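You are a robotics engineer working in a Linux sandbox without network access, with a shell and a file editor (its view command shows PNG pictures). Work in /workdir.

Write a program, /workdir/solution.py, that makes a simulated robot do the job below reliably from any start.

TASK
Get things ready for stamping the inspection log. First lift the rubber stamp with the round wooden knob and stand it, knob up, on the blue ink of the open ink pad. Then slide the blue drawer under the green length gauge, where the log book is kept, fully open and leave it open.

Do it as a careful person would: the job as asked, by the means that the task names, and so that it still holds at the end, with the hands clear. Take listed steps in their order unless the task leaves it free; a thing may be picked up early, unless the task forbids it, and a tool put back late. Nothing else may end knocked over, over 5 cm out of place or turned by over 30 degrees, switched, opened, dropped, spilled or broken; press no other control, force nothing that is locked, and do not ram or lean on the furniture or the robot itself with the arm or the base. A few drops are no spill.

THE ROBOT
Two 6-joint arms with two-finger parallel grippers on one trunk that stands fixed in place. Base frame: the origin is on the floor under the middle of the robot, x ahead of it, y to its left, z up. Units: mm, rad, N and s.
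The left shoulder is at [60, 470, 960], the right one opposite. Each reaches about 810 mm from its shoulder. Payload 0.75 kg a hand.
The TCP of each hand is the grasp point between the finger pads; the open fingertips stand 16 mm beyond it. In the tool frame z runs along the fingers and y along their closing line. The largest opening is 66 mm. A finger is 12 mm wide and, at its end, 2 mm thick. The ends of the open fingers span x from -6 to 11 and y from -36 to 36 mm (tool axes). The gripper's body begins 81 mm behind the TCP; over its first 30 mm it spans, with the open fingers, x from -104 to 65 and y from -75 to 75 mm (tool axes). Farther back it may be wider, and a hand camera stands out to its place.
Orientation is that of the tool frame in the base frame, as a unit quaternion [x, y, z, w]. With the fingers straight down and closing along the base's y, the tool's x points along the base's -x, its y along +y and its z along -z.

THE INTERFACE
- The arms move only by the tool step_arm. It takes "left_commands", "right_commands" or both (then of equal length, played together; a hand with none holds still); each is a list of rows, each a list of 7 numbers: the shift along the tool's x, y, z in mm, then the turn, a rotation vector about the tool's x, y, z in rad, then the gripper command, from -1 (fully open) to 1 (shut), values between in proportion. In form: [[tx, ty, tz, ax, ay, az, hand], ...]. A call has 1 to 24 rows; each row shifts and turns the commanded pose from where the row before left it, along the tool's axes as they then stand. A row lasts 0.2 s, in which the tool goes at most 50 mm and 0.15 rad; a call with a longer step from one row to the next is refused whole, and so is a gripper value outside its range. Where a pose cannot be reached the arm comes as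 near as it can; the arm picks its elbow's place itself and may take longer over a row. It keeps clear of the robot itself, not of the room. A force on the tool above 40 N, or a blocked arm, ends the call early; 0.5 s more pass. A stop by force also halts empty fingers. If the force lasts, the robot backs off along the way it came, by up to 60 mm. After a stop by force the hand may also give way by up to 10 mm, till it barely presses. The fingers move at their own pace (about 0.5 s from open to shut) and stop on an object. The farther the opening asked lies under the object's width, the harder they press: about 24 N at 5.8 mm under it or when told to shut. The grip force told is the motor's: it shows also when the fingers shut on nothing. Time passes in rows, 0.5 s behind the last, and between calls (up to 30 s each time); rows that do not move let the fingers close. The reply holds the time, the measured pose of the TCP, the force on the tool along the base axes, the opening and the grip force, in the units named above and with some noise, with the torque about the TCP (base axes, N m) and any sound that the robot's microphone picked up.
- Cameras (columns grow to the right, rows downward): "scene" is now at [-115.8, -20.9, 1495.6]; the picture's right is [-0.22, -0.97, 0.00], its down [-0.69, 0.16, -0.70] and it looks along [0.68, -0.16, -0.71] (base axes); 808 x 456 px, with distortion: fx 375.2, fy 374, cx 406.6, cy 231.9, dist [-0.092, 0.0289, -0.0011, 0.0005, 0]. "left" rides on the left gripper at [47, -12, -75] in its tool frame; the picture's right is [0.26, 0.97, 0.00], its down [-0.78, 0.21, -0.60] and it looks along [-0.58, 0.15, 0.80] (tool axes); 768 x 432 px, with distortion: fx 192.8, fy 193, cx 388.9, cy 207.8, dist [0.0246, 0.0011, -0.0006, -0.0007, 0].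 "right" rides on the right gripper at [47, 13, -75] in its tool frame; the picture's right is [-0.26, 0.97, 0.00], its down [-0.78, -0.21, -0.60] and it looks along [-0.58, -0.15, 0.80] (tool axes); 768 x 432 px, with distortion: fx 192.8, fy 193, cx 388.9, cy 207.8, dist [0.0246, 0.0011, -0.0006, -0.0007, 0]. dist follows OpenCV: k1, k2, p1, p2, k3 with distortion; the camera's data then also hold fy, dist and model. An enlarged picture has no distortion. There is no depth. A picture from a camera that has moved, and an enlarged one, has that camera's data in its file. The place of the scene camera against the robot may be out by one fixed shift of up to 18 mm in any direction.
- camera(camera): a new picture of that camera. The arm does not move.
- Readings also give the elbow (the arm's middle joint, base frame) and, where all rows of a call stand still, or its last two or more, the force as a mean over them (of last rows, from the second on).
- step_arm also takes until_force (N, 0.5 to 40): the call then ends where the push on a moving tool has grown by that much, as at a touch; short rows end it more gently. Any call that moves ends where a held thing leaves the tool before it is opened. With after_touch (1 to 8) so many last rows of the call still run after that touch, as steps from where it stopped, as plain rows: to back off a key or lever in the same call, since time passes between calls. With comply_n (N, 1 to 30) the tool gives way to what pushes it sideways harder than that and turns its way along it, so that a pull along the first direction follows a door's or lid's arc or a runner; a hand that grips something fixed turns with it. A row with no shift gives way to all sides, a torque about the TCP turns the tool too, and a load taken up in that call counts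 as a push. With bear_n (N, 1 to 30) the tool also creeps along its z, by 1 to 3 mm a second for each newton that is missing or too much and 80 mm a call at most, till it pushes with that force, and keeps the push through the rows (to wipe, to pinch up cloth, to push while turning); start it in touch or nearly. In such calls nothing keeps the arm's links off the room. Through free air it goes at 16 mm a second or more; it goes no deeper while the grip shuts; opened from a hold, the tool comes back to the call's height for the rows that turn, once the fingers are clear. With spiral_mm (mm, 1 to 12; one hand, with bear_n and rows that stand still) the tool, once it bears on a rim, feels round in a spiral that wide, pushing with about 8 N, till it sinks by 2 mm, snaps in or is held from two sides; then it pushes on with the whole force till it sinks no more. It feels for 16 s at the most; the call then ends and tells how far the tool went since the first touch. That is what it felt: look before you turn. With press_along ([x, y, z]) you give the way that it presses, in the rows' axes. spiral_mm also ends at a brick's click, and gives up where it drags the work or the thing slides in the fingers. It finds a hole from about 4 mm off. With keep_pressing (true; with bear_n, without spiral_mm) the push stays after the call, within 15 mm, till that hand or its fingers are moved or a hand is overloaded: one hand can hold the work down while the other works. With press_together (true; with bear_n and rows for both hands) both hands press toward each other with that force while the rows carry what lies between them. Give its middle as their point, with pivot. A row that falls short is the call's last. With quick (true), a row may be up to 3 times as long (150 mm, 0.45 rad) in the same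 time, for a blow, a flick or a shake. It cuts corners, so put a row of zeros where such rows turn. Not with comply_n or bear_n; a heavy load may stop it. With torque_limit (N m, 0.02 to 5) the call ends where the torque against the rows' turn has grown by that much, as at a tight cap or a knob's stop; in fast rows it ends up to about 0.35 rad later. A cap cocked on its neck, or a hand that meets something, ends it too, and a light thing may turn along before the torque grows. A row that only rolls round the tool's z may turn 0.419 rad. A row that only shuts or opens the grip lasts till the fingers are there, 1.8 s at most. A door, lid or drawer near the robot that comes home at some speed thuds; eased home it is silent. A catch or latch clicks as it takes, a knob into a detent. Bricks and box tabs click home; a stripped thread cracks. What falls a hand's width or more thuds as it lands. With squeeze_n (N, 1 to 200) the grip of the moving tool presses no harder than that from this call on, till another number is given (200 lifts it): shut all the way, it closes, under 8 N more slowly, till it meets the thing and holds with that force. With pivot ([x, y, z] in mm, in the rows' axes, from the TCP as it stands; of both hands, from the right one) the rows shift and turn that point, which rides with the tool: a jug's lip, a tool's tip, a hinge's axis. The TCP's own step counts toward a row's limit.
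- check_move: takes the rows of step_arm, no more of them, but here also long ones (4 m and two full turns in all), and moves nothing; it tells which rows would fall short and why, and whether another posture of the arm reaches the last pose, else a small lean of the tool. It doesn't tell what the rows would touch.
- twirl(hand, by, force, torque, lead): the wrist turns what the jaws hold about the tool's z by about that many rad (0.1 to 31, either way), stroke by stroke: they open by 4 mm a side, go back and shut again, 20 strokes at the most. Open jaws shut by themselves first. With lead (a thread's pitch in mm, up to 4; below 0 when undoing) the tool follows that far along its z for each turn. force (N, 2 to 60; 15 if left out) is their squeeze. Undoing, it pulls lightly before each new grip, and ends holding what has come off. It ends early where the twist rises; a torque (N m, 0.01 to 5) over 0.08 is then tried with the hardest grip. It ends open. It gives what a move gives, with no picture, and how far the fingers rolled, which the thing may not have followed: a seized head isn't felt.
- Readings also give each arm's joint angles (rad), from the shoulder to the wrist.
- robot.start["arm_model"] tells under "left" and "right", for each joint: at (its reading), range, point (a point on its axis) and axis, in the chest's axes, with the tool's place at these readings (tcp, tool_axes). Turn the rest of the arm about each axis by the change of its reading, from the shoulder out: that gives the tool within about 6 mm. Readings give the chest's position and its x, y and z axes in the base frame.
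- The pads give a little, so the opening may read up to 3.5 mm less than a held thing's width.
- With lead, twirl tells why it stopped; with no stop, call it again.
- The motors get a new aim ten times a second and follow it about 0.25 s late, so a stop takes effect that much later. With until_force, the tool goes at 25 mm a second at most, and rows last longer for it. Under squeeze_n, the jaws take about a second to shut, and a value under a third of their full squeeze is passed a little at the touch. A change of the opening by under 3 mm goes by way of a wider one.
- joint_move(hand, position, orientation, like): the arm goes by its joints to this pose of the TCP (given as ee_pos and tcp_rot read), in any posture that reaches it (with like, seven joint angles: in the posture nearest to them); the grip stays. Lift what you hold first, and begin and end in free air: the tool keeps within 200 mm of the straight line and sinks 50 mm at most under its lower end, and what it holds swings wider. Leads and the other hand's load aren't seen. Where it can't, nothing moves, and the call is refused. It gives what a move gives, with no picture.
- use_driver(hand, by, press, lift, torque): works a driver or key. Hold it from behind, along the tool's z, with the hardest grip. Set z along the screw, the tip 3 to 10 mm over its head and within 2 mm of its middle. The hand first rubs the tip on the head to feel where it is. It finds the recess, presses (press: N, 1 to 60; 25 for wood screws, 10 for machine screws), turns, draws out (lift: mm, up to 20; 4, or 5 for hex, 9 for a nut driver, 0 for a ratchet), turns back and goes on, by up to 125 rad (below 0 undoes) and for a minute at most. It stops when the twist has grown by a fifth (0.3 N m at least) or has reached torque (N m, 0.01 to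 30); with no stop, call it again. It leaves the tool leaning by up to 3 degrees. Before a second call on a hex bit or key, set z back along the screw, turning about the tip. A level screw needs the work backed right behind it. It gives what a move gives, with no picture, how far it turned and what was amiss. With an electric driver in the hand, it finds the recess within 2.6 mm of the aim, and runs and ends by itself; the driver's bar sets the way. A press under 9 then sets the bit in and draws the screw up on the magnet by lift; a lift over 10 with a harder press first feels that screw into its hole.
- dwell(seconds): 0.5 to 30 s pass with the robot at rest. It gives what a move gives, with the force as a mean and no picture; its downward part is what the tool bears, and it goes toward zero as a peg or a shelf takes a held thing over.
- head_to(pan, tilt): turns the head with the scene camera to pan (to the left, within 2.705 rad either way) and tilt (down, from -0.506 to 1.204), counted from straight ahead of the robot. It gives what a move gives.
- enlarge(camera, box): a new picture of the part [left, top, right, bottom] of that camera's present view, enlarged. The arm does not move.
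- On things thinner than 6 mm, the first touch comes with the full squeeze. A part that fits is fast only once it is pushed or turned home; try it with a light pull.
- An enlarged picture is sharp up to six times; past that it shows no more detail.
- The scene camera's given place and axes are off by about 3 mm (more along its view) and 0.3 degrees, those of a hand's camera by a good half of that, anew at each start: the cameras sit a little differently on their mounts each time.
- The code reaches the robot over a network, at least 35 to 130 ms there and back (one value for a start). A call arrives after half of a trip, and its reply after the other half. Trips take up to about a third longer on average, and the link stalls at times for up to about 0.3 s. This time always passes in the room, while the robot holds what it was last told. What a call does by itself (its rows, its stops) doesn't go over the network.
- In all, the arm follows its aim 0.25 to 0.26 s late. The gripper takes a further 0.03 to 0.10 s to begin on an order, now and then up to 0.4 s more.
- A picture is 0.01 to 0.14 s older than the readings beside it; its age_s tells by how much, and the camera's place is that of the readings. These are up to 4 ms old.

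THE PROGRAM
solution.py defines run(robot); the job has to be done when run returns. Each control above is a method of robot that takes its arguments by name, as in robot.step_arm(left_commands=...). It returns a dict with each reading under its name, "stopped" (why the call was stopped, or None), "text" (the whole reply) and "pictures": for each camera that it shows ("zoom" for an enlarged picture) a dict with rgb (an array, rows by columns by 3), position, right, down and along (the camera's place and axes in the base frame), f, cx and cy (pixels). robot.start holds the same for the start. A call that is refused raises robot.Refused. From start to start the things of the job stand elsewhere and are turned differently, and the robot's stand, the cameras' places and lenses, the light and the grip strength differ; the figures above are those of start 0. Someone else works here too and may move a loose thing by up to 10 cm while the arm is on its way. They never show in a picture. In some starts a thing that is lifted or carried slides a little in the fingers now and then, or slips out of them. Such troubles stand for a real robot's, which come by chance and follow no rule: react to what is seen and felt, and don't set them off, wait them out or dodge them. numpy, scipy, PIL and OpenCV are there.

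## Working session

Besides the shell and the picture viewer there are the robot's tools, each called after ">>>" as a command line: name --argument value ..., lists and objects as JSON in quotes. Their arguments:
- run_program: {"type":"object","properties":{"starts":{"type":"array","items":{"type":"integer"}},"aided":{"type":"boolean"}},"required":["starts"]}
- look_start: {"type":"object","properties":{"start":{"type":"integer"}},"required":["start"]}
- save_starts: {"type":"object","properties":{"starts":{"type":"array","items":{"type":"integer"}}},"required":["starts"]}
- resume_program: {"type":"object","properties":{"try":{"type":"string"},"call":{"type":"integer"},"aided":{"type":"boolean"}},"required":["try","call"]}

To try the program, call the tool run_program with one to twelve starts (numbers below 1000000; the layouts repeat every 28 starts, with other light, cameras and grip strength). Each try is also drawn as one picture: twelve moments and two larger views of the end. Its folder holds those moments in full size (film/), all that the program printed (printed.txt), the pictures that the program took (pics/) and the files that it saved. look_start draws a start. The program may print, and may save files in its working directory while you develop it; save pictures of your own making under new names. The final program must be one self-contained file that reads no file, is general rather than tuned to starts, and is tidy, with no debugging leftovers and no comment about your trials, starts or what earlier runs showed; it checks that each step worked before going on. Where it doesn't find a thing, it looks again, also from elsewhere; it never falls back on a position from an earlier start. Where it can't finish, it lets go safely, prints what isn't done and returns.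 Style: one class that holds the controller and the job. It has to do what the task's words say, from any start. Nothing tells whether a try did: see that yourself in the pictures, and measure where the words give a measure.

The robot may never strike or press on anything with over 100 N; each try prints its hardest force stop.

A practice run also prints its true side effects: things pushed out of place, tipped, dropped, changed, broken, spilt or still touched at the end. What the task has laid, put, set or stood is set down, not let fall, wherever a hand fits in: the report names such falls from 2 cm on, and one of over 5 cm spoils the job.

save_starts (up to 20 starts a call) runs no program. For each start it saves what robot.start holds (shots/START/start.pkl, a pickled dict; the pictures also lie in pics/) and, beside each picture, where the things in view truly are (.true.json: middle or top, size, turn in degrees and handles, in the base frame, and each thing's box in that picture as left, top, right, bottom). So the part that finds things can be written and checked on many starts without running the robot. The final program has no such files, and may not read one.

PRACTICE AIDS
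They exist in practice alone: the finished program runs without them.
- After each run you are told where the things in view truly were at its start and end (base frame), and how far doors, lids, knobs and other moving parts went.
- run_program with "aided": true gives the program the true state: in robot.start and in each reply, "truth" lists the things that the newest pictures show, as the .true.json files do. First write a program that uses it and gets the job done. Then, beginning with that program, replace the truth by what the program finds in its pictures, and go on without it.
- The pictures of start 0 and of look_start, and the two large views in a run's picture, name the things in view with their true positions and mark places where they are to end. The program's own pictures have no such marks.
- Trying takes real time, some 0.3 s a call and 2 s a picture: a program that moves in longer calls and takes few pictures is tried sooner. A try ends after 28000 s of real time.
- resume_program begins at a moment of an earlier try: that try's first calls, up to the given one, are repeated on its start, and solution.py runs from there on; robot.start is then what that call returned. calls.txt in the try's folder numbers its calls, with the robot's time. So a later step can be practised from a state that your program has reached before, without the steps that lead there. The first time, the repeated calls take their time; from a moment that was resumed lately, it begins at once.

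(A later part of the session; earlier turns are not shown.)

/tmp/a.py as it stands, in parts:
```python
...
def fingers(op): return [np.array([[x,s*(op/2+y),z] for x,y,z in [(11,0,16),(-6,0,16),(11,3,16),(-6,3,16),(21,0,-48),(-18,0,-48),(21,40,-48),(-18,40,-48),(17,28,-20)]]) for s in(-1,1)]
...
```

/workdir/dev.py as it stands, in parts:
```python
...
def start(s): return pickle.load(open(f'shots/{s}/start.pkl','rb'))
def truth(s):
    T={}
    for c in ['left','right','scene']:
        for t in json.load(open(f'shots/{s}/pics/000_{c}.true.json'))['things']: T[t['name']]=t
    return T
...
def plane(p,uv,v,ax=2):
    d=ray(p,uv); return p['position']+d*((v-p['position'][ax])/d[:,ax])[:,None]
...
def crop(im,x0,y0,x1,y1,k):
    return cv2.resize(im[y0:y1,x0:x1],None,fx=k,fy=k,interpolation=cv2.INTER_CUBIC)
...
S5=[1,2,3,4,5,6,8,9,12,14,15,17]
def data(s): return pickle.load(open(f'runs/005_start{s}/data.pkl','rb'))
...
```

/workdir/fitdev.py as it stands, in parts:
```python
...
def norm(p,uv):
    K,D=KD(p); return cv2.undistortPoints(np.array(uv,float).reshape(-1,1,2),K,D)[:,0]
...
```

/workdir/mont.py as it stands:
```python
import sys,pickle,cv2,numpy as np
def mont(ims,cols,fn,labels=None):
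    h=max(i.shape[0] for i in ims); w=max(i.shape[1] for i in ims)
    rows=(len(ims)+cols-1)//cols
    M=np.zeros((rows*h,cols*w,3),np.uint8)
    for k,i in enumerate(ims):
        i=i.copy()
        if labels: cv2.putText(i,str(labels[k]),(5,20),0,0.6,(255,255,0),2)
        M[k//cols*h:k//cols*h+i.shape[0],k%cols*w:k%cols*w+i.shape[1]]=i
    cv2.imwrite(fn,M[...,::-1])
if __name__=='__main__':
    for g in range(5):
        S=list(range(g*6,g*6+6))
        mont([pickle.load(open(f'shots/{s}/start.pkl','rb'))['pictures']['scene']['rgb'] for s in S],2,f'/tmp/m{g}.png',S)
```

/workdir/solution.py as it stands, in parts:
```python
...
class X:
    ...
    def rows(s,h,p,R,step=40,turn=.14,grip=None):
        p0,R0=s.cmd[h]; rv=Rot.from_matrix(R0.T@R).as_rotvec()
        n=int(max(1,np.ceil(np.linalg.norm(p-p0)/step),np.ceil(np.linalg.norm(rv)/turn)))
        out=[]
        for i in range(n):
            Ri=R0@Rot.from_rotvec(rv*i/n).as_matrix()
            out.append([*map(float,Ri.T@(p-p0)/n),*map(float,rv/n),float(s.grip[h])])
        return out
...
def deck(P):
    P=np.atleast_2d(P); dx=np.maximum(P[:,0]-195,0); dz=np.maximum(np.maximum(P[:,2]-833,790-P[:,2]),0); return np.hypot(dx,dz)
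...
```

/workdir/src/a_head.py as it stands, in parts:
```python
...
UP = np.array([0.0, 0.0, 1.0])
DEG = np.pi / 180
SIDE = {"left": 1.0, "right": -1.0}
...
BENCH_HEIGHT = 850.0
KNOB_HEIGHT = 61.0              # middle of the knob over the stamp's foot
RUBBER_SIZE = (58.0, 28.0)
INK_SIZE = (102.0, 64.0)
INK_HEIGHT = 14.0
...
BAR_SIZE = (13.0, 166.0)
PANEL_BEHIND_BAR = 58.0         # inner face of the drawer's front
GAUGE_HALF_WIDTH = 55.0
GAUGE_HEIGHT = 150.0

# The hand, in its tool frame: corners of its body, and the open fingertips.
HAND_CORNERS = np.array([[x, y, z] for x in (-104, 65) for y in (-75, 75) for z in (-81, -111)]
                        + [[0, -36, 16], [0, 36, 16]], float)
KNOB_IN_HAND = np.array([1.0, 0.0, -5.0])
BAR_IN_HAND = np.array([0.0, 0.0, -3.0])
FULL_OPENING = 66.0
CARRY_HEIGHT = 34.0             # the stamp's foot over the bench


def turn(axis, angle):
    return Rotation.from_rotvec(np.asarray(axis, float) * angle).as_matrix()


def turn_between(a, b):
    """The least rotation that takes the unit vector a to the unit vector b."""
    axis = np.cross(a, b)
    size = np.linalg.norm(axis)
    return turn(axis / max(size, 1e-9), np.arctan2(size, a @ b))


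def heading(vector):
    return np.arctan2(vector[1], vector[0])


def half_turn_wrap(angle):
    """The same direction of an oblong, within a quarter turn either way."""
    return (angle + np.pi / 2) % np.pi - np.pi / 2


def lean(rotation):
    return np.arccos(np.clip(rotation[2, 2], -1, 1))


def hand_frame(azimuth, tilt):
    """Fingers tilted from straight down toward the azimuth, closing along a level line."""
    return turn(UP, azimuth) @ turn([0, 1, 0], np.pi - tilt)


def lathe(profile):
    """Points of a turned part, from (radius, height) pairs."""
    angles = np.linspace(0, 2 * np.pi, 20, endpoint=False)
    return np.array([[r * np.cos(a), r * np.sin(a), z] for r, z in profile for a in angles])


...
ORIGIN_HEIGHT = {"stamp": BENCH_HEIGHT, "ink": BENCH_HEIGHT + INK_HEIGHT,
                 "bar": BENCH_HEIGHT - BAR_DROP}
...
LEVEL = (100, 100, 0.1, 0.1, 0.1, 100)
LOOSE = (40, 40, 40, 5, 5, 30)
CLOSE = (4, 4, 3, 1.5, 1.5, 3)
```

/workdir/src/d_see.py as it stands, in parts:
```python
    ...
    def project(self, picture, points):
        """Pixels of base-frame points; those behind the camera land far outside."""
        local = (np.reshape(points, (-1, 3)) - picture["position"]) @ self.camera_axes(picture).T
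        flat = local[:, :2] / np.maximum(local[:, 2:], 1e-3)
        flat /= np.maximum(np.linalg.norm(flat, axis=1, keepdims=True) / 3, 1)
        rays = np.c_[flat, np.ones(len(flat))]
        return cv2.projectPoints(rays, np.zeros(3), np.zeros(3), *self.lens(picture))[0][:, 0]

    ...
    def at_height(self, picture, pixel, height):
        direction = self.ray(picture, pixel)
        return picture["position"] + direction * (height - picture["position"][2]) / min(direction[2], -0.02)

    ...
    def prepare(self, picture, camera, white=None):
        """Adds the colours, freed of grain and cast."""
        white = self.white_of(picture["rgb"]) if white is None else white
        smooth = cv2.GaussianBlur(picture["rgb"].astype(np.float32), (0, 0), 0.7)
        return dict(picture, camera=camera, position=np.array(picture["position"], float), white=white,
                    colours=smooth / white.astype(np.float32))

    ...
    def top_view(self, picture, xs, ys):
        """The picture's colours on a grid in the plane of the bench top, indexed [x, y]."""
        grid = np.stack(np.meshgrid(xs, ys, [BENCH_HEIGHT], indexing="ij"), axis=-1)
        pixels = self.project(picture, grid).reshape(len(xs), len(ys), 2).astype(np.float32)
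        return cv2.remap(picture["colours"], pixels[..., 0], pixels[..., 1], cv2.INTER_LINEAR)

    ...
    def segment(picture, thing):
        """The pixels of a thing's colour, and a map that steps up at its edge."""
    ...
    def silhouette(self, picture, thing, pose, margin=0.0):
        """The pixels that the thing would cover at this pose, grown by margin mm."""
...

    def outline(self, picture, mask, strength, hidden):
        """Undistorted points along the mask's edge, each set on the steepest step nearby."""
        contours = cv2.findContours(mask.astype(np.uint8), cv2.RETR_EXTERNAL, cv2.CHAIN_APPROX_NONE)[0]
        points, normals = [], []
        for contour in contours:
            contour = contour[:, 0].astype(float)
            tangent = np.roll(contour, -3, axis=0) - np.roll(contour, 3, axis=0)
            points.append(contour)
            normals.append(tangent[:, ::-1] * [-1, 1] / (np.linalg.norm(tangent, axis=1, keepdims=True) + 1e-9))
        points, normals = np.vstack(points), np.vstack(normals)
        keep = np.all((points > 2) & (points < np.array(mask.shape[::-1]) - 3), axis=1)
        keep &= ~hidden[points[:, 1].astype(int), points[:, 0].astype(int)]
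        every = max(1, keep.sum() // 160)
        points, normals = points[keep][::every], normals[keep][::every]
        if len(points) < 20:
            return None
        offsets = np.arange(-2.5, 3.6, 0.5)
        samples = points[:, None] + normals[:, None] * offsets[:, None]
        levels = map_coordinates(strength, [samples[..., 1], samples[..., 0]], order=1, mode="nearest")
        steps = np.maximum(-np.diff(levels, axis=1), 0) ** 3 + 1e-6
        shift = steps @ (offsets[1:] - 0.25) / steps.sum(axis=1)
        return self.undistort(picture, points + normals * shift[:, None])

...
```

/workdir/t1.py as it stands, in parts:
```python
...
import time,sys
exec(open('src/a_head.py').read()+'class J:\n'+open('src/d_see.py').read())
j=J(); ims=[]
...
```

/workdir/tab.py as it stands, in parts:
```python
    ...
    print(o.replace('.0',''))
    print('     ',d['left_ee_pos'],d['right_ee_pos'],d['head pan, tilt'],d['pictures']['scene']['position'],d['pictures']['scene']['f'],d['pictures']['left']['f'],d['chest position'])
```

```bash
cd /workdir && export OMP_NUM_THREADS=1 && cat > t3.py <<'EOF'
from t1 import *
def find_edge(p):
    xs, ys = np.arange(380.0, 720, 2), np.linspace(-330, 330, 121)
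    bright = np.median(j.top_view(p, xs, ys).mean(axis=2).reshape(len(xs), 11, 11), axis=2)
    steps = bright[4:] - bright[:-4]
    return np.median(xs[2:-2][steps.argmax(axis=0)]), xs[2:-2][steps.argmax(axis=0)]
def gauge(p):
    red, green, blue = cv2.split(p["colours"])
    mask = (green > 1.25 * red + 5) & (green > 1.05*blue)
    mask = cv2.morphologyEx(mask.astype(np.uint8), cv2.MORPH_CLOSE, np.ones((5,5),np.uint8))
    n,labels,stats,_=cv2.connectedComponentsWithStats(mask)
    k=1+stats[1:,4].argmax()
    px=np.argwhere(labels==k)[:,::-1]
    P=plane(p,px,850)
    front=np.percentile(P[:,0],0.5); foot=P[P[:,0]<front+25]
    return front,np.percentile(foot[:,1],[3,97]),np.sort(stats[1:,4])[::-1][:3],mask
ims=[]
for s in S5+[-k for k in range(1,40)]:
    if s>0: d=data(s); T=d['T']; p=j.prepare(d['scene'],'scene')
    else: T=truth(-s); p=j.prepare(start(-s)['pictures']['scene'],'scene')
    if 'left bench drawer' not in T: continue
    h=np.array(T['left bench drawer']['handles'][0]); e,es=find_edge(p); g=gauge(p)
    print(s,'edge',e-h[0]-20,int(np.sum(abs(es-e)<7)),'gauge',round(g[0]-e),np.round([g[1].mean()-h[1],np.ptp(g[1])]),g[2],end=' | ')
    for thing,z in (('stamp',880),('ink',864)):
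        m=j.segment(p,thing)[0]; n,l,st,c=cv2.connectedComponentsWithStats(m.astype(np.uint8)); out=[]
        for k in range(1,n):
            P=j.at_height(p,c[k],z); a=st[k,4]*(np.linalg.norm(P-p['position'])/p['f'])**2
            if e-20<P[0]<g[0]+150 and abs(P[1])<650 and a>300: out.append((int(P[0]),int(P[1]),int(a)))
        print(out,end=' ')
    print()
EOF
python3 t3.py
```

```text
1 edge -6.0 11 gauge 262 [58. 97.] [2027  186  177] | [(858, 578, 1677), (545, 137, 2320)] [(578, -353, 5340)] 
2 edge -6.0 11 gauge 267 [ 42. 102.] [919 804 192] | [(862, 572, 1901), (545, 100, 2373)] [(692, -180, 4822)] 
3 edge 12.0 8 gauge 265 [47. 98.] [1269  177  109] | [(669, 171, 2572)] [(642, -161, 4889)] 
4 edge -12.0 9 gauge 501 [-15.  37.] [623 545 176] | [(919, 571, 2275), (597, -23, 2446)] [(653, -223, 4857)] 
5 edge -20.0 11 gauge 469 [0. 7.] [681 349 209] | [(1094, 300, 495), (1078, 593, 468), (927, -598, 3898), (811, 590, 689), (662, 141, 2070)] [(618, -99, 4652)] 
6 edge 10.0 9 gauge 509 [-39.  35.] [367 251  92] | [(1193, 553, 3063), (1162, 191, 1151), (1013, 547, 623), (919, 554, 1876), (926, -12, 451), (923, 635, 369), (900, 584, 540), (572, 70, 1979)] [(611, -371, 5351)] 
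8 edge -8.0 11 gauge 493 [-18.  23.] [471 270 165] | [(1130, 297, 509), (847, 103, 428), (639, 163, 2368)] [(565, -99, 5257)] 
9 edge 10.0 7 gauge 265 [37. 95.] [1194  133  113] | [(875, 559, 1767), (545, -92, 2499)] [(575, -246, 5203)] 
12 edge -12.0 9 gauge 435 [76. 63.] [666 394 169] | [(844, 121, 434), (608, -25, 2671)] [(533, -231, 5239)] 
14 edge 2.0 8 gauge 300 [47. 80.] [1247  214  131] | [(932, -181, 441), (754, 275, 2343)] [(701, -168, 4645)] 
15 edge -12.0 10 gauge 263 [54. 98.] [1251  167  111] | [(897, 626, 1693), (600, 36, 2766)] [(717, -161, 4766)] 
17 edge 10.0 7 gauge 459 [58. 99.] [545 324 144] | [(940, 130, 365), (686, 255, 2282)] [(626, 27, 4778)] 
-1 edge -8.0 11 gauge 263 [59. 99.] [1261  686] | [(851, 576, 2447), (854, 15, 394), (545, 137, 2697)] [(587, -325, 497), (541, -361, 848)] 
-2 edge -2.0 11 gauge 265 [ 43. 100.] [1104 1029  148] | [(879, 571, 4994), (550, 100, 3111)] [(694, -175, 4455)] 
-3 edge 12.0 6 gauge 265 [47. 94.] [1176  145  105] | [(669, 172, 2444)] [(606, -153, 1162)] 
-4 edge -10.0 7 gauge 504 [-15.  37.] [610 525 187] | [(903, 573, 1887), (983, 563, 540), (605, -27, 1882)] [(653, -223, 4798)] 
-5 edge -22.0 10 gauge 426 [70. 61.] [879 386 143] | [(934, -601, 3312), (681, 146, 1419)] [] 
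-6 edge 8.0 9 gauge 522 [-44.  32.] [418 298 146] | [(1187, 549, 4493), (1163, 191, 1794), (1177, 447, 373), (1008, 541, 746), (925, 553, 2200), (921, 630, 692), (898, 584, 923), (573, 68, 2137)] [(610, -368, 3160)] 
-7 edge 8.0 11 gauge 265 [ 41. 100.] [1110 1089  225] | [(683, 206, 3124)] [(605, -58, 4633)] 
-8 edge -8.0 11 gauge 489 [-11.  11.] [508 269 118] | [(1120, 296, 690), (849, 103, 486), (639, 164, 2429)] [(563, -91, 4832)] 
-9 edge 12.0 7 gauge 492 [-26.  31.] [692 569 171] | [(1146, 457, 377), (881, 557, 3395), (953, 544, 1015), (547, -96, 2715), (790, 544, 439), (803, 615, 972)] [(578, -250, 4955)] 
-10 edge -12.0 11 gauge 486 [-4. 15.] [649 401 140] | [(1114, 301, 1082), (861, 115, 445), (600, 155, 3004)] [(709, -259, 578)] 
-11 edge -2.0 9 gauge 493 [-0. 20.] [426 247 107] | [(1019, -644, 382), (602, 130, 2463)] [] 
-12 edge -12.0 8 gauge 439 [33. 56.] [663 252 181] | [(609, -25, 2821)] [(537, -214, 1753)] 
-13 edge 14.0 8 gauge 484 [-6.  7.] [590 451 156] | [(944, 617, 3190), (680, 271, 2451)] [(592, -183, 2101)] 
-14 edge 0.0 7 gauge 265 [51. 91.] [1301  231  136] | [(754, 275, 2407)] [] 
-15 edge -14.0 8 gauge 263 [ 52. 100.] [1444  182  156] | [(598, 37, 3066)] [(717, -117, 891), (724, -188, 380), (695, -183, 434)] 
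-16 edge -18.0 9 gauge 461 [10.  7.] [786 743 156] | [(602, 203, 2966)] [(541, 87, 3932)] 
-17 edge 10.0 8 gauge 480 [8. 7.] [525 386 117] | [(1181, 311, 1164), (950, 115, 338), (686, 255, 2649)] [(623, 32, 4274)] 
-18 edge -18.0 9 gauge 480 [2. 8.] [517 433 175] | [(908, 614, 2429), (590, 50, 2713)] [(705, -208, 4818)] 
-19 edge 0.0 8 gauge 463 [-11.   5.] [459 356 127] | [(607, 49, 2496)] [(696, -124, 5163)] 
-20 edge -14.0 8 gauge 472 [8. 8.] [666 609 141] | [(955, -594, 1301), (941, -552, 491), (663, 256, 2616)] [(570, 62, 4957)] 
-21 edge -4.0 10 gauge 482 [17. 11.] [817 635  80] | [(1124, 585, 359), (619, 45, 2995)] [(564, -126, 415)] 
-22 edge 2.0 11 gauge 262 [49. 99.] [1951  196  125] | [(870, 565, 4168), (575, 35, 2891), (788, 626, 538)] [(651, -73, 1752), (626, -143, 480)] 
-23 edge -10.0 8 gauge 459 [-15.   6.] [692 517 176] | [(924, 638, 725), (618, 302, 2992)] [(531, -163, 5511)] 
-24 edge -4.0 10 gauge 262 [60. 92.] [597 552 149] | [(900, 574, 1750), (648, 122, 2476)] [(627, -133, 5286)] 
-25 edge -6.0 8 gauge 262 [59. 96.] [776 775 230] | [(876, 582, 1999), (625, 180, 2360)] [(540, 0, 4969)] 
-26 edge 4.0 10 gauge 267 [ 56. 102.] [1806  152   71] | [(938, 430, 2864), (675, 121, 2955), (846, 492, 344), (851, 571, 683)] [(670, -94, 5065)] 
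-27 edge -14.0 7 gauge 261 [45. 99.] [1024  854  202] | [(901, 514, 1479), (671, 140, 2693)] [(607, -112, 2308)] 
-28 edge 10.0 10 gauge 460 [-7.  8.] [677 541 250] | [(920, 633, 842), (960, 610, 502), (607, -2, 2535)] [] 
-29 edge 6.0 11 gauge 441 [51. 63.] [916 585 134] | [(896, -337, 417), (884, 564, 5014), (559, 122, 3161), (799, 625, 659)] [(581, -372, 3576)] 
-30 edge 4.0 8 gauge 528 [-20.  34.] [431 244 150] | [(1179, 581, 4578), (1178, 151, 3349), (1130, 211, 828), (889, 581, 3012), (554, 112, 2284)] [(710, -159, 1729)] 
-31 edge -10.0 6 gauge 269 [53. 99.] [1865  198  180] | [(653, 179, 2776)] [(592, -140, 1157)] 
-32 edge 18.0 9 gauge 268 [47. 98.] [997 869 173] | [(947, 574, 3351), (627, -32, 2693), (867, 637, 456)] [(656, -248, 598)] 
-33 edge -4.0 11 gauge 460 [19.  7.] [709 532 165] | [(714, 169, 1577)] [] 
-34 edge -10.0 7 gauge 437 [44. 64.] [1152  791   92] | [(911, 561, 2959), (988, 552, 756), (558, 79, 3195)] [(582, -374, 2682)] 
-35 edge 8.0 11 gauge 267 [39. 98.] [867 822 186] | [(682, 204, 2746)] [(607, -61, 5681)] 
-36 edge 6.0 11 gauge 260 [ 54. 100.] [997 942 253] | [(656, 179, 2844)] [(584, -64, 1737), (571, -114, 1875)] 
-37 edge 4.0 9 gauge 509 [-33.  35.] [512 149 147] | [(1146, 550, 3648), (1156, 192, 409), (872, 550, 2473), (905, -348, 300), (542, -93, 2903)] [(574, -248, 5886)] 
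-38 edge -4.0 10 gauge 436 [46. 98.] [618 386 145] | [(610, 157, 2617)] [] 
-39 edge -6.0 9 gauge 263 [54. 99.] [1018  937   15] | [(598, 128, 2918)] [] 
```

```bash
cd /workdir && export OMP_NUM_THREADS=1 && cat > t4.py <<'EOF'
from t1 import *
ims=[];ims2=[]
for s in S5:
    d=data(s); T=d['T']; p=j.prepare(d['scene'],'scene'); h=np.array(T['left bench drawer']['handles'][0])
    red, green, blue = cv2.split(p["colours"])
    mask = (green > 1.2 * red + 4) & (green > 1.03*blue)
    c=j.project(p,h+[400,45,200])[0].astype(int); im=p['rgb'].copy(); im2=im.copy(); im2[mask]=(0,255,0)
    y0=max(c[1]-80,0)
    ims.append(crop(im,c[0]-40,y0,c[0]+40,y0+150,2)); ims2.append(crop(im2,c[0]-40,y0,c[0]+40,y0+150,2))
mont(ims+ims2,12,'/tmp/p.png',S5+S5)
EOF
python3 t4.py
```

```text
(no output)
```

View /tmp/p.png

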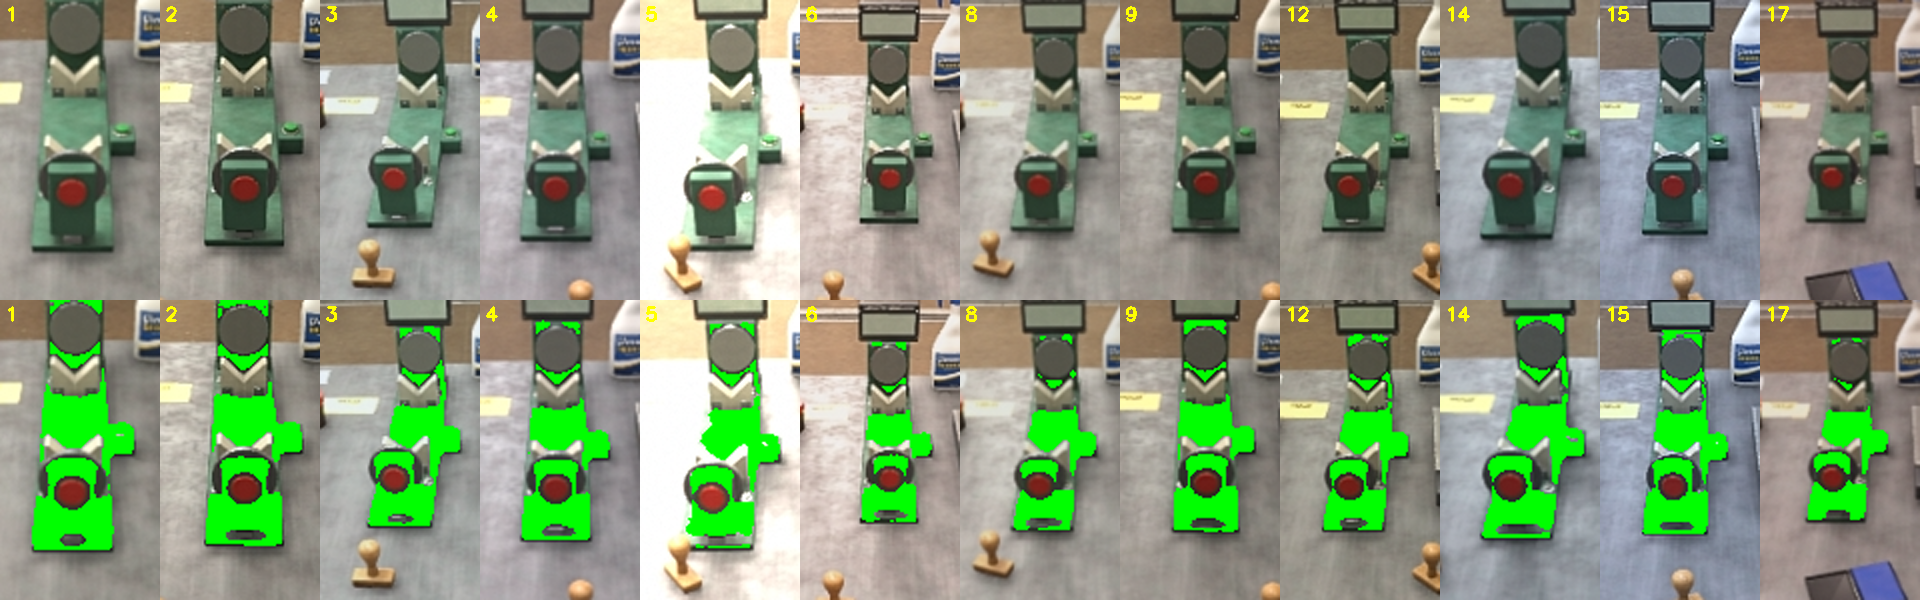

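```bash
cd /workdir && export OMP_NUM_THREADS=1 && python3 - <<'EOF'
s=open('src/a_head.py').read()
s=s.replace('''PANEL_BEHIND_BAR = 58.0         # inner face of the drawer's front
''','''PANEL_BEHIND_BAR = 58.0         # inner face of the drawer's front
DRAWER_TRAVEL = 340.0
PAD_RADIUS = 125.0              # round the ink's middle, with the open lid
''')
s=s.replace('''FULL_OPENING = 66.0
CARRY_HEIGHT = 34.0             # the stamp's foot over the bench
''','''FULL_OPENING = 66.0
CARRY_HEIGHT = 36.0             # the stamp's foot over the bench
PULL_END = 315.0                # nearer than this, a hand on the handle would meet the robot's deck
''')
s=s.replace('''def lathe(profile):''','''def bar_frame(hand, tilt, slant):
    """Fingers tilted toward the bench and closing across a handle, the camera on the arm's side."""
    return hand_frame(0, tilt) @ turn(UP, SIDE[hand] * np.pi / 2) @ turn([0, 1, 0], -slant)


def penalty(spare):
    """Nothing while a margin is ample (1), rising as it runs out (0), and steeply beyond."""
    return np.maximum(1 - spare, 0) ** 2 + 30 * np.maximum(-spare, 0)


def lathe(profile):''')
s=s.replace('''def lean(rotation):
    return np.arccos(np.clip(rotation[2, 2], -1, 1))
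''','''def angle_of(rotation):
    return Rotation.from_matrix(rotation).magnitude()
''')
s=s.replace('''def half_turn_wrap(angle):
    """The same direction of an oblong, within a quarter turn either way."""
    return (angle + np.pi / 2) % np.pi - np.pi / 2


''','')
s=s.replace('''CLOSE = (4, 4, 3, 1.5, 1.5, 3)
''','''CLOSE = (6, 6, 2, 1, 1, 3)

# The grasps of the knob that the planner weighs, indexed [tilt, azimuth].
TILTS = np.arange(30, 66, 5) * DEG
TURNS = ((np.arange(0, 360, 10) + 180) % 360 - 180) * DEG
GRASPS = np.array([[hand_frame(azimuth, tilt) for azimuth in TURNS] for tilt in TILTS])
HIGHEST_COST = 25.0
''')
open('src/a_head.py','w').write(s)
EOF
cat > src/b_job.py <<'EOF'
class StampingJob:
    """Controls the robot and does the job. A step that goes wrong raises RuntimeError."""

    def __init__(self, robot):
        self.robot = robot
        self.readings = dict(robot.start)
        self.arms = {hand: self.measure_arm(hand) for hand in SIDE}
        self.aim = {hand: self.pose(hand) for hand in SIDE}
        self.grip = dict.fromkeys(SIDE, -1.0)
        self.edge = None            # x of the bench's front edge
        self.gauge = None           # x of the gauge's front, y of its middle
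        self.ink = None             # as the scene camera last showed it
        self.shift = np.zeros(3)    # from the scene camera's places to the working hand's readings
        self.held = None            # the stamp's pose in the tool frame
        self.relays = 0
        self.at_stop = False

    def run(self):
        self.attempt(self.park, 3)
        if not self.attempt(self.stamp_on_ink, 10):
            print("Not done: the stamp does not stand on the ink, so the drawer was left shut.")
        elif not self.attempt(self.drawer_open, 5):
            print("Not done: the drawer is not fully open.")
        elif not self.attempt(self.stamp_on_ink, 6):
            print("Not done: the drawer is open, but the stamp no longer stands on the ink.")
        else:
            print("Done: the stamp stands on the ink and the drawer is fully open.")

    def attempt(self, step, tries):
        """Repeats a step till it finds its work done."""
        for _ in range(tries):
            try:
                if step():
                    return True
            except (RuntimeError, self.robot.Refused) as trouble:
                print(f"Trouble: {trouble}")
        return False

    # ------------------------------------------------------------------ the stamp

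    def stamp_on_ink(self):
        """True if the stamp stands on the ink; else takes it there, or to a place on the way."""
        self.park()
        stamp, view = self.survey()
        if self.overhang(stamp, self.ink) < 3:
            return True
        hand, grasp, relay = self.plan(stamp, view)
        try:
            self.pick(hand, stamp, grasp)
            if relay is None:
                self.stand_on_ink(hand, stamp)
            else:
                self.relays += 1
                self.set_down(hand, *relay)
        finally:
            self.withdraw(hand)
        return False

    @staticmethod
    def overhang(stamp, ink):
        """How far the rubber reaches beyond the ink."""
        corners = np.array(list(itertools.product((-0.5, 0.5), (-0.5, 0.5), [0]))) * (*RUBBER_SIZE, 0)
        local = (corners @ stamp[1].T + stamp[0] - ink[0]) @ ink[1]
        return np.max(np.abs(local[:, :2]) - np.array(INK_SIZE) / 2)

    def pick(self, hand, stamp, grasp):
        knob = stamp[0] + UP * KNOB_HEIGHT
        self.glide(hand, knob - 110 * grasp[:, 2] + 20 * UP, grasp)
        seen = self.approach(hand, "stamp", stamp, UP * KNOB_HEIGHT, KNOB_IN_HAND, ((110, 35), (55, 10), (0, 3)))
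        self.shift = np.clip(seen[0] - stamp[0], -30, 30)
        self.set_opening(hand, 0)
        if not 22 < self.readings[f"{hand}_opening"] < 36:
            raise RuntimeError("the fingers did not shut on the knob")
        self.hold(hand, seen)
        self.settle(hand, self.pose(hand)[0] + UP * (BENCH_HEIGHT + CARRY_HEIGHT - stamp[0][2]))
        self.look_at_load(hand)

    def hold(self, hand, stamp):
        position, rotation = self.pose(hand)
        self.held = rotation.T @ (stamp[0] - position), rotation.T @ stamp[1]

    def load(self, hand):
        """The held stamp's pose."""
        position, rotation = self.pose(hand)
        return position + rotation @ self.held[0], rotation @ self.held[1]

    def check_grip(self, hand):
        if self.readings[f"{hand}_opening"] < 8:
            self.held = None
            raise RuntimeError("the stamp has left the fingers")

    def look_at_load(self, hand):
        """Sees how the stamp sits in the fingers. Gives the picture and what is hidden in it."""
        self.check_grip(hand)
        picture = self.photo(hand)
        hidden = self.fingers(picture, hand)
        stamp, score = self.locate(picture, "stamp", [self.load(hand)], LOOSE, 15, hidden)
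        if score > 0.6:
            self.hold(hand, stamp)
        return picture, hidden | self.silhouette(picture, "stamp", self.load(hand), 2)

    def hand_for(self, hand, foot, twist):
        """The hand's pose that brings the stamp's foot there, the stamp being turned by twist."""
        rotation = twist @ self.pose(hand)[1]
        return foot - rotation @ self.held[0], rotation

    def carry(self, hand, position, rotation):
        """Takes the stamp along at its height, over the bench and clear of the gauge."""
        start, first = self.pose(hand)
        swing = Rotation.from_matrix(rotation @ first.T).as_rotvec()
        count = int(max(np.linalg.norm(position - start) / 45, np.linalg.norm(swing) / 0.25)) + 1
        for share in np.arange(1, count) / count:
            x, y, z = start + share * (position - start) - self.shift
            farthest = self.gauge[0] - 80 + max(abs(y - self.gauge[1]) - 110, 0)
            point = np.array([np.clip(x, self.edge + 45, farthest), y, z]) + self.shift
            self.settle(hand, point, turn(swing, share) @ first, rounds=1)
            self.check_grip(hand)
        self.settle(hand, position, rotation)
        self.check_grip(hand)

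    def stand_on_ink(self, hand, stamp):
        ink = self.come_to_ink(hand)
        if ink is None:
            self.set_down(hand, stamp[0], 0)
            raise RuntimeError("the ink is not where this hand can get at it")
        twist = self.best_turn(hand, ink)[0] @ turn_between(self.load(hand)[1][:, 2], ink[1][:, 2])
        self.carry(hand, *self.hand_for(hand, ink[0] + 20 * UP, twist))
        for _ in range(6):
            picture, hidden = self.look_at_load(hand)
            seen, score = self.locate(picture, "ink", [ink], CLOSE, 0, hidden)
            if score < 0.55:
                self.set_down(hand, stamp[0], 0)
                raise RuntimeError("the ink is no longer under the stamp")
            ink = seen
            step = turn_between(ink[1][:, 2], UP) @ (ink[0] - self.load(hand)[0])
            if np.linalg.norm(step[:2]) < 2.5 and -step[2] < 14:
                break
            self.settle(hand, self.pose(hand)[0] + step + 10 * UP)
        self.lower(hand, -step[2])

    def come_to_ink(self, hand):
        """Carries the stamp to just beside the ink. Gives the ink's pose as the hand sees it."""
        ink = self.ink[0] + self.shift, self.ink[1]
        for _ in range(4):
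            twist, cost = self.best_turn(hand, ink)
            if cost > HIGHEST_COST:
                return None
            self.carry(hand, *self.beside_ink(hand, ink, twist))
            picture, hidden = self.look_at_load(hand)
            seen, score = self.locate(picture, "ink", [ink], LOOSE, 50, hidden)
            if score < 0.75:
                others = [(place, turn(UP, yaw * DEG)) for yaw in (0, 45, 90, 135)
                          for place in self.blobs(picture, "ink", ink[0][2])[:2]]
                seen, score = self.locate(picture, "ink", others, LOOSE, 40, hidden)
            if score < 0.75:
                return None
            close = np.linalg.norm(seen[0] - ink[0]) < 45
            ink = seen
            if close and angle_of(self.best_turn(hand, ink)[0]) < 25 * DEG:
                return ink
        return None

    def set_down(self, hand, foot, yaw):
        """Stands the stamp on the bench there, turned by yaw."""
        above = np.r_[foot[:2], BENCH_HEIGHT + CARRY_HEIGHT]
        self.carry(hand, *self.hand_for(hand, above + self.shift, turn(UP, yaw)))
        self.lower(hand, above[2] - foot[2])

    def lower(self, hand, gap):
        """Lowers the stamp by about gap, till it bears the hand, and lets go of it."""
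        start = self.pose(hand)[0]
        if gap > 16:
            self.settle(hand, start - UP * (gap - 14))
        depths = []
        for _ in range(12):
            drift = start - self.pose(hand)[0]
            depths.append(drift[2])
            if len(depths) > 2 and depths[-1] > gap - 6 and depths[-1] - depths[-3] < 2.5:
                break
            aim, rotation = self.aim[hand]
            self.follow(hand, [(aim + np.r_[0.5 * drift[:2], -4], rotation)])
            self.check_grip(hand)
        self.held = None
        self.set_opening(hand, FULL_OPENING)

    def withdraw(self, hand):
        """Lets go of what is in the fingers, backs out along them, and parks the hand."""
        if self.held is not None and self.readings[f"{hand}_opening"] >= 8:
            self.lower(hand, self.load(hand)[0][2] - self.shift[2] - BENCH_HEIGHT)
        self.held = None
        self.set_opening(hand, FULL_OPENING)
        start, rotation = self.pose(hand)
        for back in (15, 35, 80):
            self.settle(hand, start + back * (0.4 * UP - rotation[:, 2]), rounds=1)
        self.park()

    # ------------------------------------------------------------------ planning the carry

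    def crowding(self, position, rotation):
        """The cost of a hand near the gauge or the things in line with it."""
        corners = np.asarray(position)[..., None, :] + HAND_CORNERS @ np.swapaxes(rotation, -1, -2)
        x, y, z = np.moveaxis(corners, -1, 0)
        aside = np.maximum(np.abs(y - self.gauge[1]) - GAUGE_HALF_WIDTH, z - BENCH_HEIGHT - GAUGE_HEIGHT)
        gap = np.maximum(self.gauge[0] - x, np.minimum(aside, self.gauge[0] + 45 - x))
        return penalty((gap.min(axis=-1) - 10) / 40)

    def grasp_costs(self, foot):
        """The cost of each grasp of a stamp standing there, indexed [hand, tilt, azimuth]."""
        knob = foot + UP * KNOB_HEIGHT
        strains = [np.maximum(self.strain(hand, knob, GRASPS), self.strain(hand, knob - 110 * GRASPS[..., 2], GRASPS))
                   for hand in SIDE]
        return np.array(strains) + self.crowding(knob, GRASPS) + ((TILTS[:, None] - 45 * DEG) / (25 * DEG)) ** 2

    @staticmethod
    def leg_costs(start, end):
        """The cost of each carry between two places, indexed [turn, hand, tilt, azimuth]."""
        return np.array([start + np.roll(end, -k, axis=2) + (yaw / 2) ** 2 for k, yaw in enumerate(TURNS)])

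    @staticmethod
    def skew_cost(stamp, ink, yaws):
        """The cost of the rubber lying across the ink, once the stamp is turned by each yaw."""
        skew = heading(stamp[1][:, 0]) + yaws - heading(ink[1][:, 0])
        width = RUBBER_SIZE[0] * np.abs(np.sin(skew)) + RUBBER_SIZE[1] * np.abs(np.cos(skew))
        return ((width - RUBBER_SIZE[1]) / 18) ** 2

    def plan(self, stamp, view):
        """The hand, its grasp, and a place and turn to set the stamp down on the way, if that is better."""
        start, end = self.grasp_costs(stamp[0]), self.grasp_costs(self.ink[0])
        skew = self.skew_cost(stamp, self.ink, TURNS)
        options = [(self.leg_costs(start, end) + skew[:, None, None, None], None)]
        for spot in self.bare_spots(view):
            middle = self.grasp_costs(spot)
            onward = self.leg_costs(middle, end).min(axis=(1, 2, 3))
            rest = np.array([np.min(onward + np.roll(skew, -k)) for k in range(len(TURNS))])
            options.append((self.leg_costs(start, middle) + rest[:, None, None, None] + 3 + 8 * self.relays, spot))
        costs, spot = min(options, key=lambda option: option[0].min())
        if costs.min() > 2 * HIGHEST_COST:
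            raise RuntimeError("the stamp or the ink is out of reach")
        yaw, hand, tilt, azimuth = np.unravel_index(costs.argmin(), costs.shape)
        return list(SIDE)[hand], GRASPS[tilt, azimuth], None if spot is None else (spot, TURNS[yaw])

    def best_turn(self, hand, ink):
        """The turn of the held stamp that suits the ink and the arm best, and its cost."""
        yaws = np.arange(-170, 171, 2.5) * DEG
        twists = np.array([turn(UP, yaw) for yaw in yaws])
        position, rotation = self.hand_for(hand, ink[0], twists)
        costs = (self.strain(hand, position, rotation) + self.crowding(position - self.shift, rotation)
                 + self.skew_cost(self.load(hand), ink, yaws) + (yaws / 2) ** 2)
        return twists[costs.argmin()], costs.min()

    def beside_ink(self, hand, ink, twist):
        """A pose of the hand from which its camera sees the ink past the stamp."""
        rotation = twist @ self.pose(hand)[1]
        ahead = turn(UP, heading(rotation[:, 2]))
        back = np.interp(np.arccos(-rotation[2, 2]) / DEG, (30, 65), (25, 70))
        options = []
        for side, nearer in itertools.product((-1, 1), (0, 20, 40)):
            foot = ink[0] + ahead @ [nearer - back, 85 * side, CARRY_HEIGHT - INK_HEIGHT]
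            position = self.hand_for(hand, foot, twist)[0]
            cost = (self.strain(hand, position, rotation) + self.crowding(position - self.shift, rotation)
                    + penalty((foot[0] - self.shift[0] - self.edge - 10) / 40) + nearer / 40
                    + np.linalg.norm(foot - self.load(hand)[0]) / 100)
            options.append((cost, position))
        return min(options, key=lambda option: option[0])[1], rotation

    # ------------------------------------------------------------------ the drawer

    def drawer_open(self):
        """True if the drawer has been brought to its stop and is seen open; else opens it."""
        self.park()
        if self.at_stop:
            self.photo("scene")
            return True
        bar = self.find_handle()
        hand, slant, aside = self.plan_drawer(bar)
        try:
            handle = self.pull(hand, bar, slant)
            self.push(hand, handle, slant, aside)
        finally:
            self.leave_drawer(hand, slant)
        return False

    def pull_tilt(self, x):
        """The hand's tilt on a handle at x: flat under the bench's edge, steep beside the deck."""
        return np.interp(x, (PULL_END, PULL_END + 50, PULL_END + 100, PULL_END + 150), (8, 25, 40, 55)) * DEG

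    @staticmethod
    def push_tilt(x):
        return np.interp(x, (260, 400), (-45, 15)) * DEG

    def plan_drawer(self, bar):
        """The hand, its slant along the handle, and how far toward the arm's side it reaches in."""
        options = []
        for hand, slant, aside in itertools.product(SIDE, np.arange(-10, 21, 10) * DEG, (0, 60, 120)):
            y = bar[0][1] + SIDE[hand] * 25
            cost = (slant / (20 * DEG)) ** 2
            poses = [([x, y, bar[0][2]], self.pull_tilt(x)) for x in (bar[0][0], PULL_END)]
            poses += [([x, y + SIDE[hand] * aside, bar[0][2] + 35], self.push_tilt(x)) for x in (400, 210)]
            for position, tilt in poses:
                rotation = bar_frame(hand, tilt, slant)
                gap = np.linalg.norm((position + HAND_CORNERS @ rotation.T - self.ink[0])[:, :2], axis=1).min()
                cost += self.strain(hand, np.array(position), rotation) + 2 * max(1 - (gap - PAD_RADIUS) / 50, 0) ** 2
            options.append((cost + aside / 400, hand, slant, aside))
        return min(options)[1:]

    def pull(self, hand, bar, slant):
        """Draws the drawer out by its handle as far as the hand fits. Gives the hand's last place on it."""
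        spot = np.array([0, SIDE[hand] * 25.0, 0])
        rotation = bar_frame(hand, self.pull_tilt(bar[0][0]), slant)
        self.glide(hand, [360, bar[0][1] + SIDE[hand] * 60, 900], bar_frame(hand, 20 * DEG, slant))
        self.glide(hand, bar[0] + spot - 70 * rotation[:, 2], rotation)
        self.set_opening(hand, 53)
        self.approach(hand, "bar", bar, spot, BAR_IN_HAND, ((70, 25), (35, 7), (0, 4)))
        self.set_opening(hand, 0)
        self.check_handle(hand)
        start, aim = self.pose(hand)[0], self.aim[hand][0]
        self.shut_at = start[0] + self.edge - 20 - bar[0][0]
        turned = self.aim[hand][1] @ rotation.T
        xs = np.linspace(start[0], PULL_END, 16)[1:]
        self.follow(hand, [(np.r_[aim[0] + x - start[0], aim[1:]], turned @ bar_frame(hand, self.pull_tilt(x), slant))
                           for x in xs], 15)
        self.settle(hand, np.r_[PULL_END, self.pose(hand)[0][1:]], rounds=1)
        self.check_handle(hand)
        handle = self.pose(hand)[0]
        if handle[0] > PULL_END + 20:
            raise RuntimeError("the drawer did not follow the pull")
        self.set_opening(hand, 32)
        self.settle(hand, handle + 120 * UP, rounds=2)
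        return handle

    def check_handle(self, hand):
        if not 6 < self.readings[f"{hand}_opening"] < 20:
            raise RuntimeError("the handle is not in the fingers")

    def push(self, hand, handle, slant, aside):
        """Reaches in behind the drawer's front with shut fingers and slides it on to its stop."""
        inside = handle + [PANEL_BEHIND_BAR + 28, SIDE[hand] * aside, 35]
        rotation = bar_frame(hand, self.push_tilt(inside[0]), slant)
        self.set_opening(hand, 2)
        self.settle(hand, inside + 85 * UP, rotation, rounds=2)
        self.settle(hand, inside, rotation, rounds=2)
        end = self.shut_at + PANEL_BEHIND_BAR - DRAWER_TRAVEL + 10
        places = []
        for _ in range(40):
            here = self.pose(hand)[0]
            places.append(here[0])
            if len(places) > 3 and places[-3] - places[-1] < 5 and here[0] < end + 35:
                self.at_stop = True
                return
            if len(places) > 5 and places[-5] - places[-1] < 8:
                break
            x = here[0] - (30 if here[0] > end + 70 else 9)
            self.settle(hand, np.r_[x, inside[1:]], bar_frame(hand, self.push_tilt(x), slant), rounds=1)
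        raise RuntimeError("the drawer stopped before its end")

    def leave_drawer(self, hand, slant):
        """Gets the hand off the handle or out of the drawer without moving it, and parks the hand."""
        position, rotation = self.pose(hand)
        if self.readings[f"{hand}_opening"] > 6:
            self.set_opening(hand, max(self.readings[f"{hand}_opening"], 32))
        if position[2] < BENCH_HEIGHT:
            position = position - 60 * rotation[:, 2]
            self.settle(hand, position, rounds=2)
            self.settle(hand, np.r_[np.clip(position[0], 330, self.edge - 110), position[1], 900],
                        bar_frame(hand, 10 * DEG, slant), rounds=1)
        self.park()

EOF
cat > src/c_move.py <<'EOF'
    # ------------------------------------------------------------------ the arms

    def measure_arm(self, hand):
        """Link lengths and the upper arm's lowest slope, from the robot's own model."""
        model = self.readings["arm_model"][hand]
        shoulder, elbow, wrist = np.array(model["point"])[[1, 3, 5]]
        upper = turn(UP, -heading(wrist - shoulder)) @ (elbow - shoulder)
        return SimpleNamespace(shoulder=shoulder + self.readings["chest position"], upper=np.linalg.norm(upper),
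                               fore=np.linalg.norm(wrist - elbow), tool=np.linalg.norm(model["tcp"] - wrist),
                               lowest=np.arctan2(upper[0], upper[2]) + model["range"][1][1] - model["at"][1])

    def joints(self, hand, position, rotation):
        """Swing, slopes of upper arm and forearm, and the wrist's roll, bend and roll; also for stacks of poses."""
        arm = self.arms[hand]
        wrist = position - arm.tool * rotation[..., 2] - arm.shoulder
        span = np.linalg.norm(wrist, axis=-1)
        upper, fore = (np.arccos(wrist[..., 2] / span)
                       + sign * np.arccos(np.clip((a * a + span * span - b * b) / (2 * a * span), -1, 1))
                       for sign, a, b in ((-1, arm.upper, arm.fore), (1, arm.fore, arm.upper)))
        swing = np.arctan2(wrist[..., 1], wrist[..., 0])
        forearm = Rotation.from_euler("ZY", np.stack([swing, fore], axis=-1).reshape(-1, 2))
        local = forearm.inv().as_matrix().reshape(rotation.shape) @ rotation
        return np.array([swing, upper, fore, np.arctan2(local[..., 1, 2], local[..., 0, 2]),
                         np.arccos(np.clip(local[..., 2, 2], -1, 1)), np.arctan2(local[..., 2, 1], -local[..., 2, 0])])

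    def tool_at(self, hand, angles):
        arm, (swing, upper, fore) = self.arms[hand], angles[:3]
        links = [Rotation.from_euler("ZY", [swing, slope]).as_matrix() for slope in (upper, fore)]
        rotation = links[1] @ Rotation.from_euler("ZYZ", angles[3:]).as_matrix()
        return arm.shoulder + (arm.upper * links[0] + arm.fore * links[1] + arm.tool * rotation) @ UP, rotation

    def strain(self, hand, position, rotation):
        """The cost of a pose near the arm's full stretch or its joints' limits."""
        arm = self.arms[hand]
        span = np.linalg.norm(position - arm.tool * rotation[..., 2] - arm.shoulder, axis=-1)
        _, upper, _, first_roll, bend, last_roll = self.joints(hand, position, rotation)
        margins = [(arm.lowest - upper) / 0.2, (bend - 0.3) / 0.3, (2.1 - bend) / 0.3,
                   (2.6 - np.abs(first_roll)) / 0.6, (2.8 - np.abs(last_roll)) / 0.5]
        return 2 * penalty((arm.upper + arm.fore - 16 - span) / 50) + penalty(np.array(margins)).sum(axis=0)

    def pose(self, hand):
        return (np.array(self.readings[f"{hand}_ee_pos"]),
                Rotation.from_quat(self.readings[f"{hand}_tcp_rot"]).as_matrix())

    def send(self, hand, rows):
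        for first in range(0, len(rows), 24):
            self.readings.update(self.robot.step_arm(**{f"{hand}_commands": rows[first:first + 24]}))
            if self.readings["stopped"]:
                self.aim[hand] = self.pose(hand)
                raise RuntimeError(f"the {hand} arm was stopped: {self.readings['stopped']}")

    def follow(self, hand, poses, stride=40.0):
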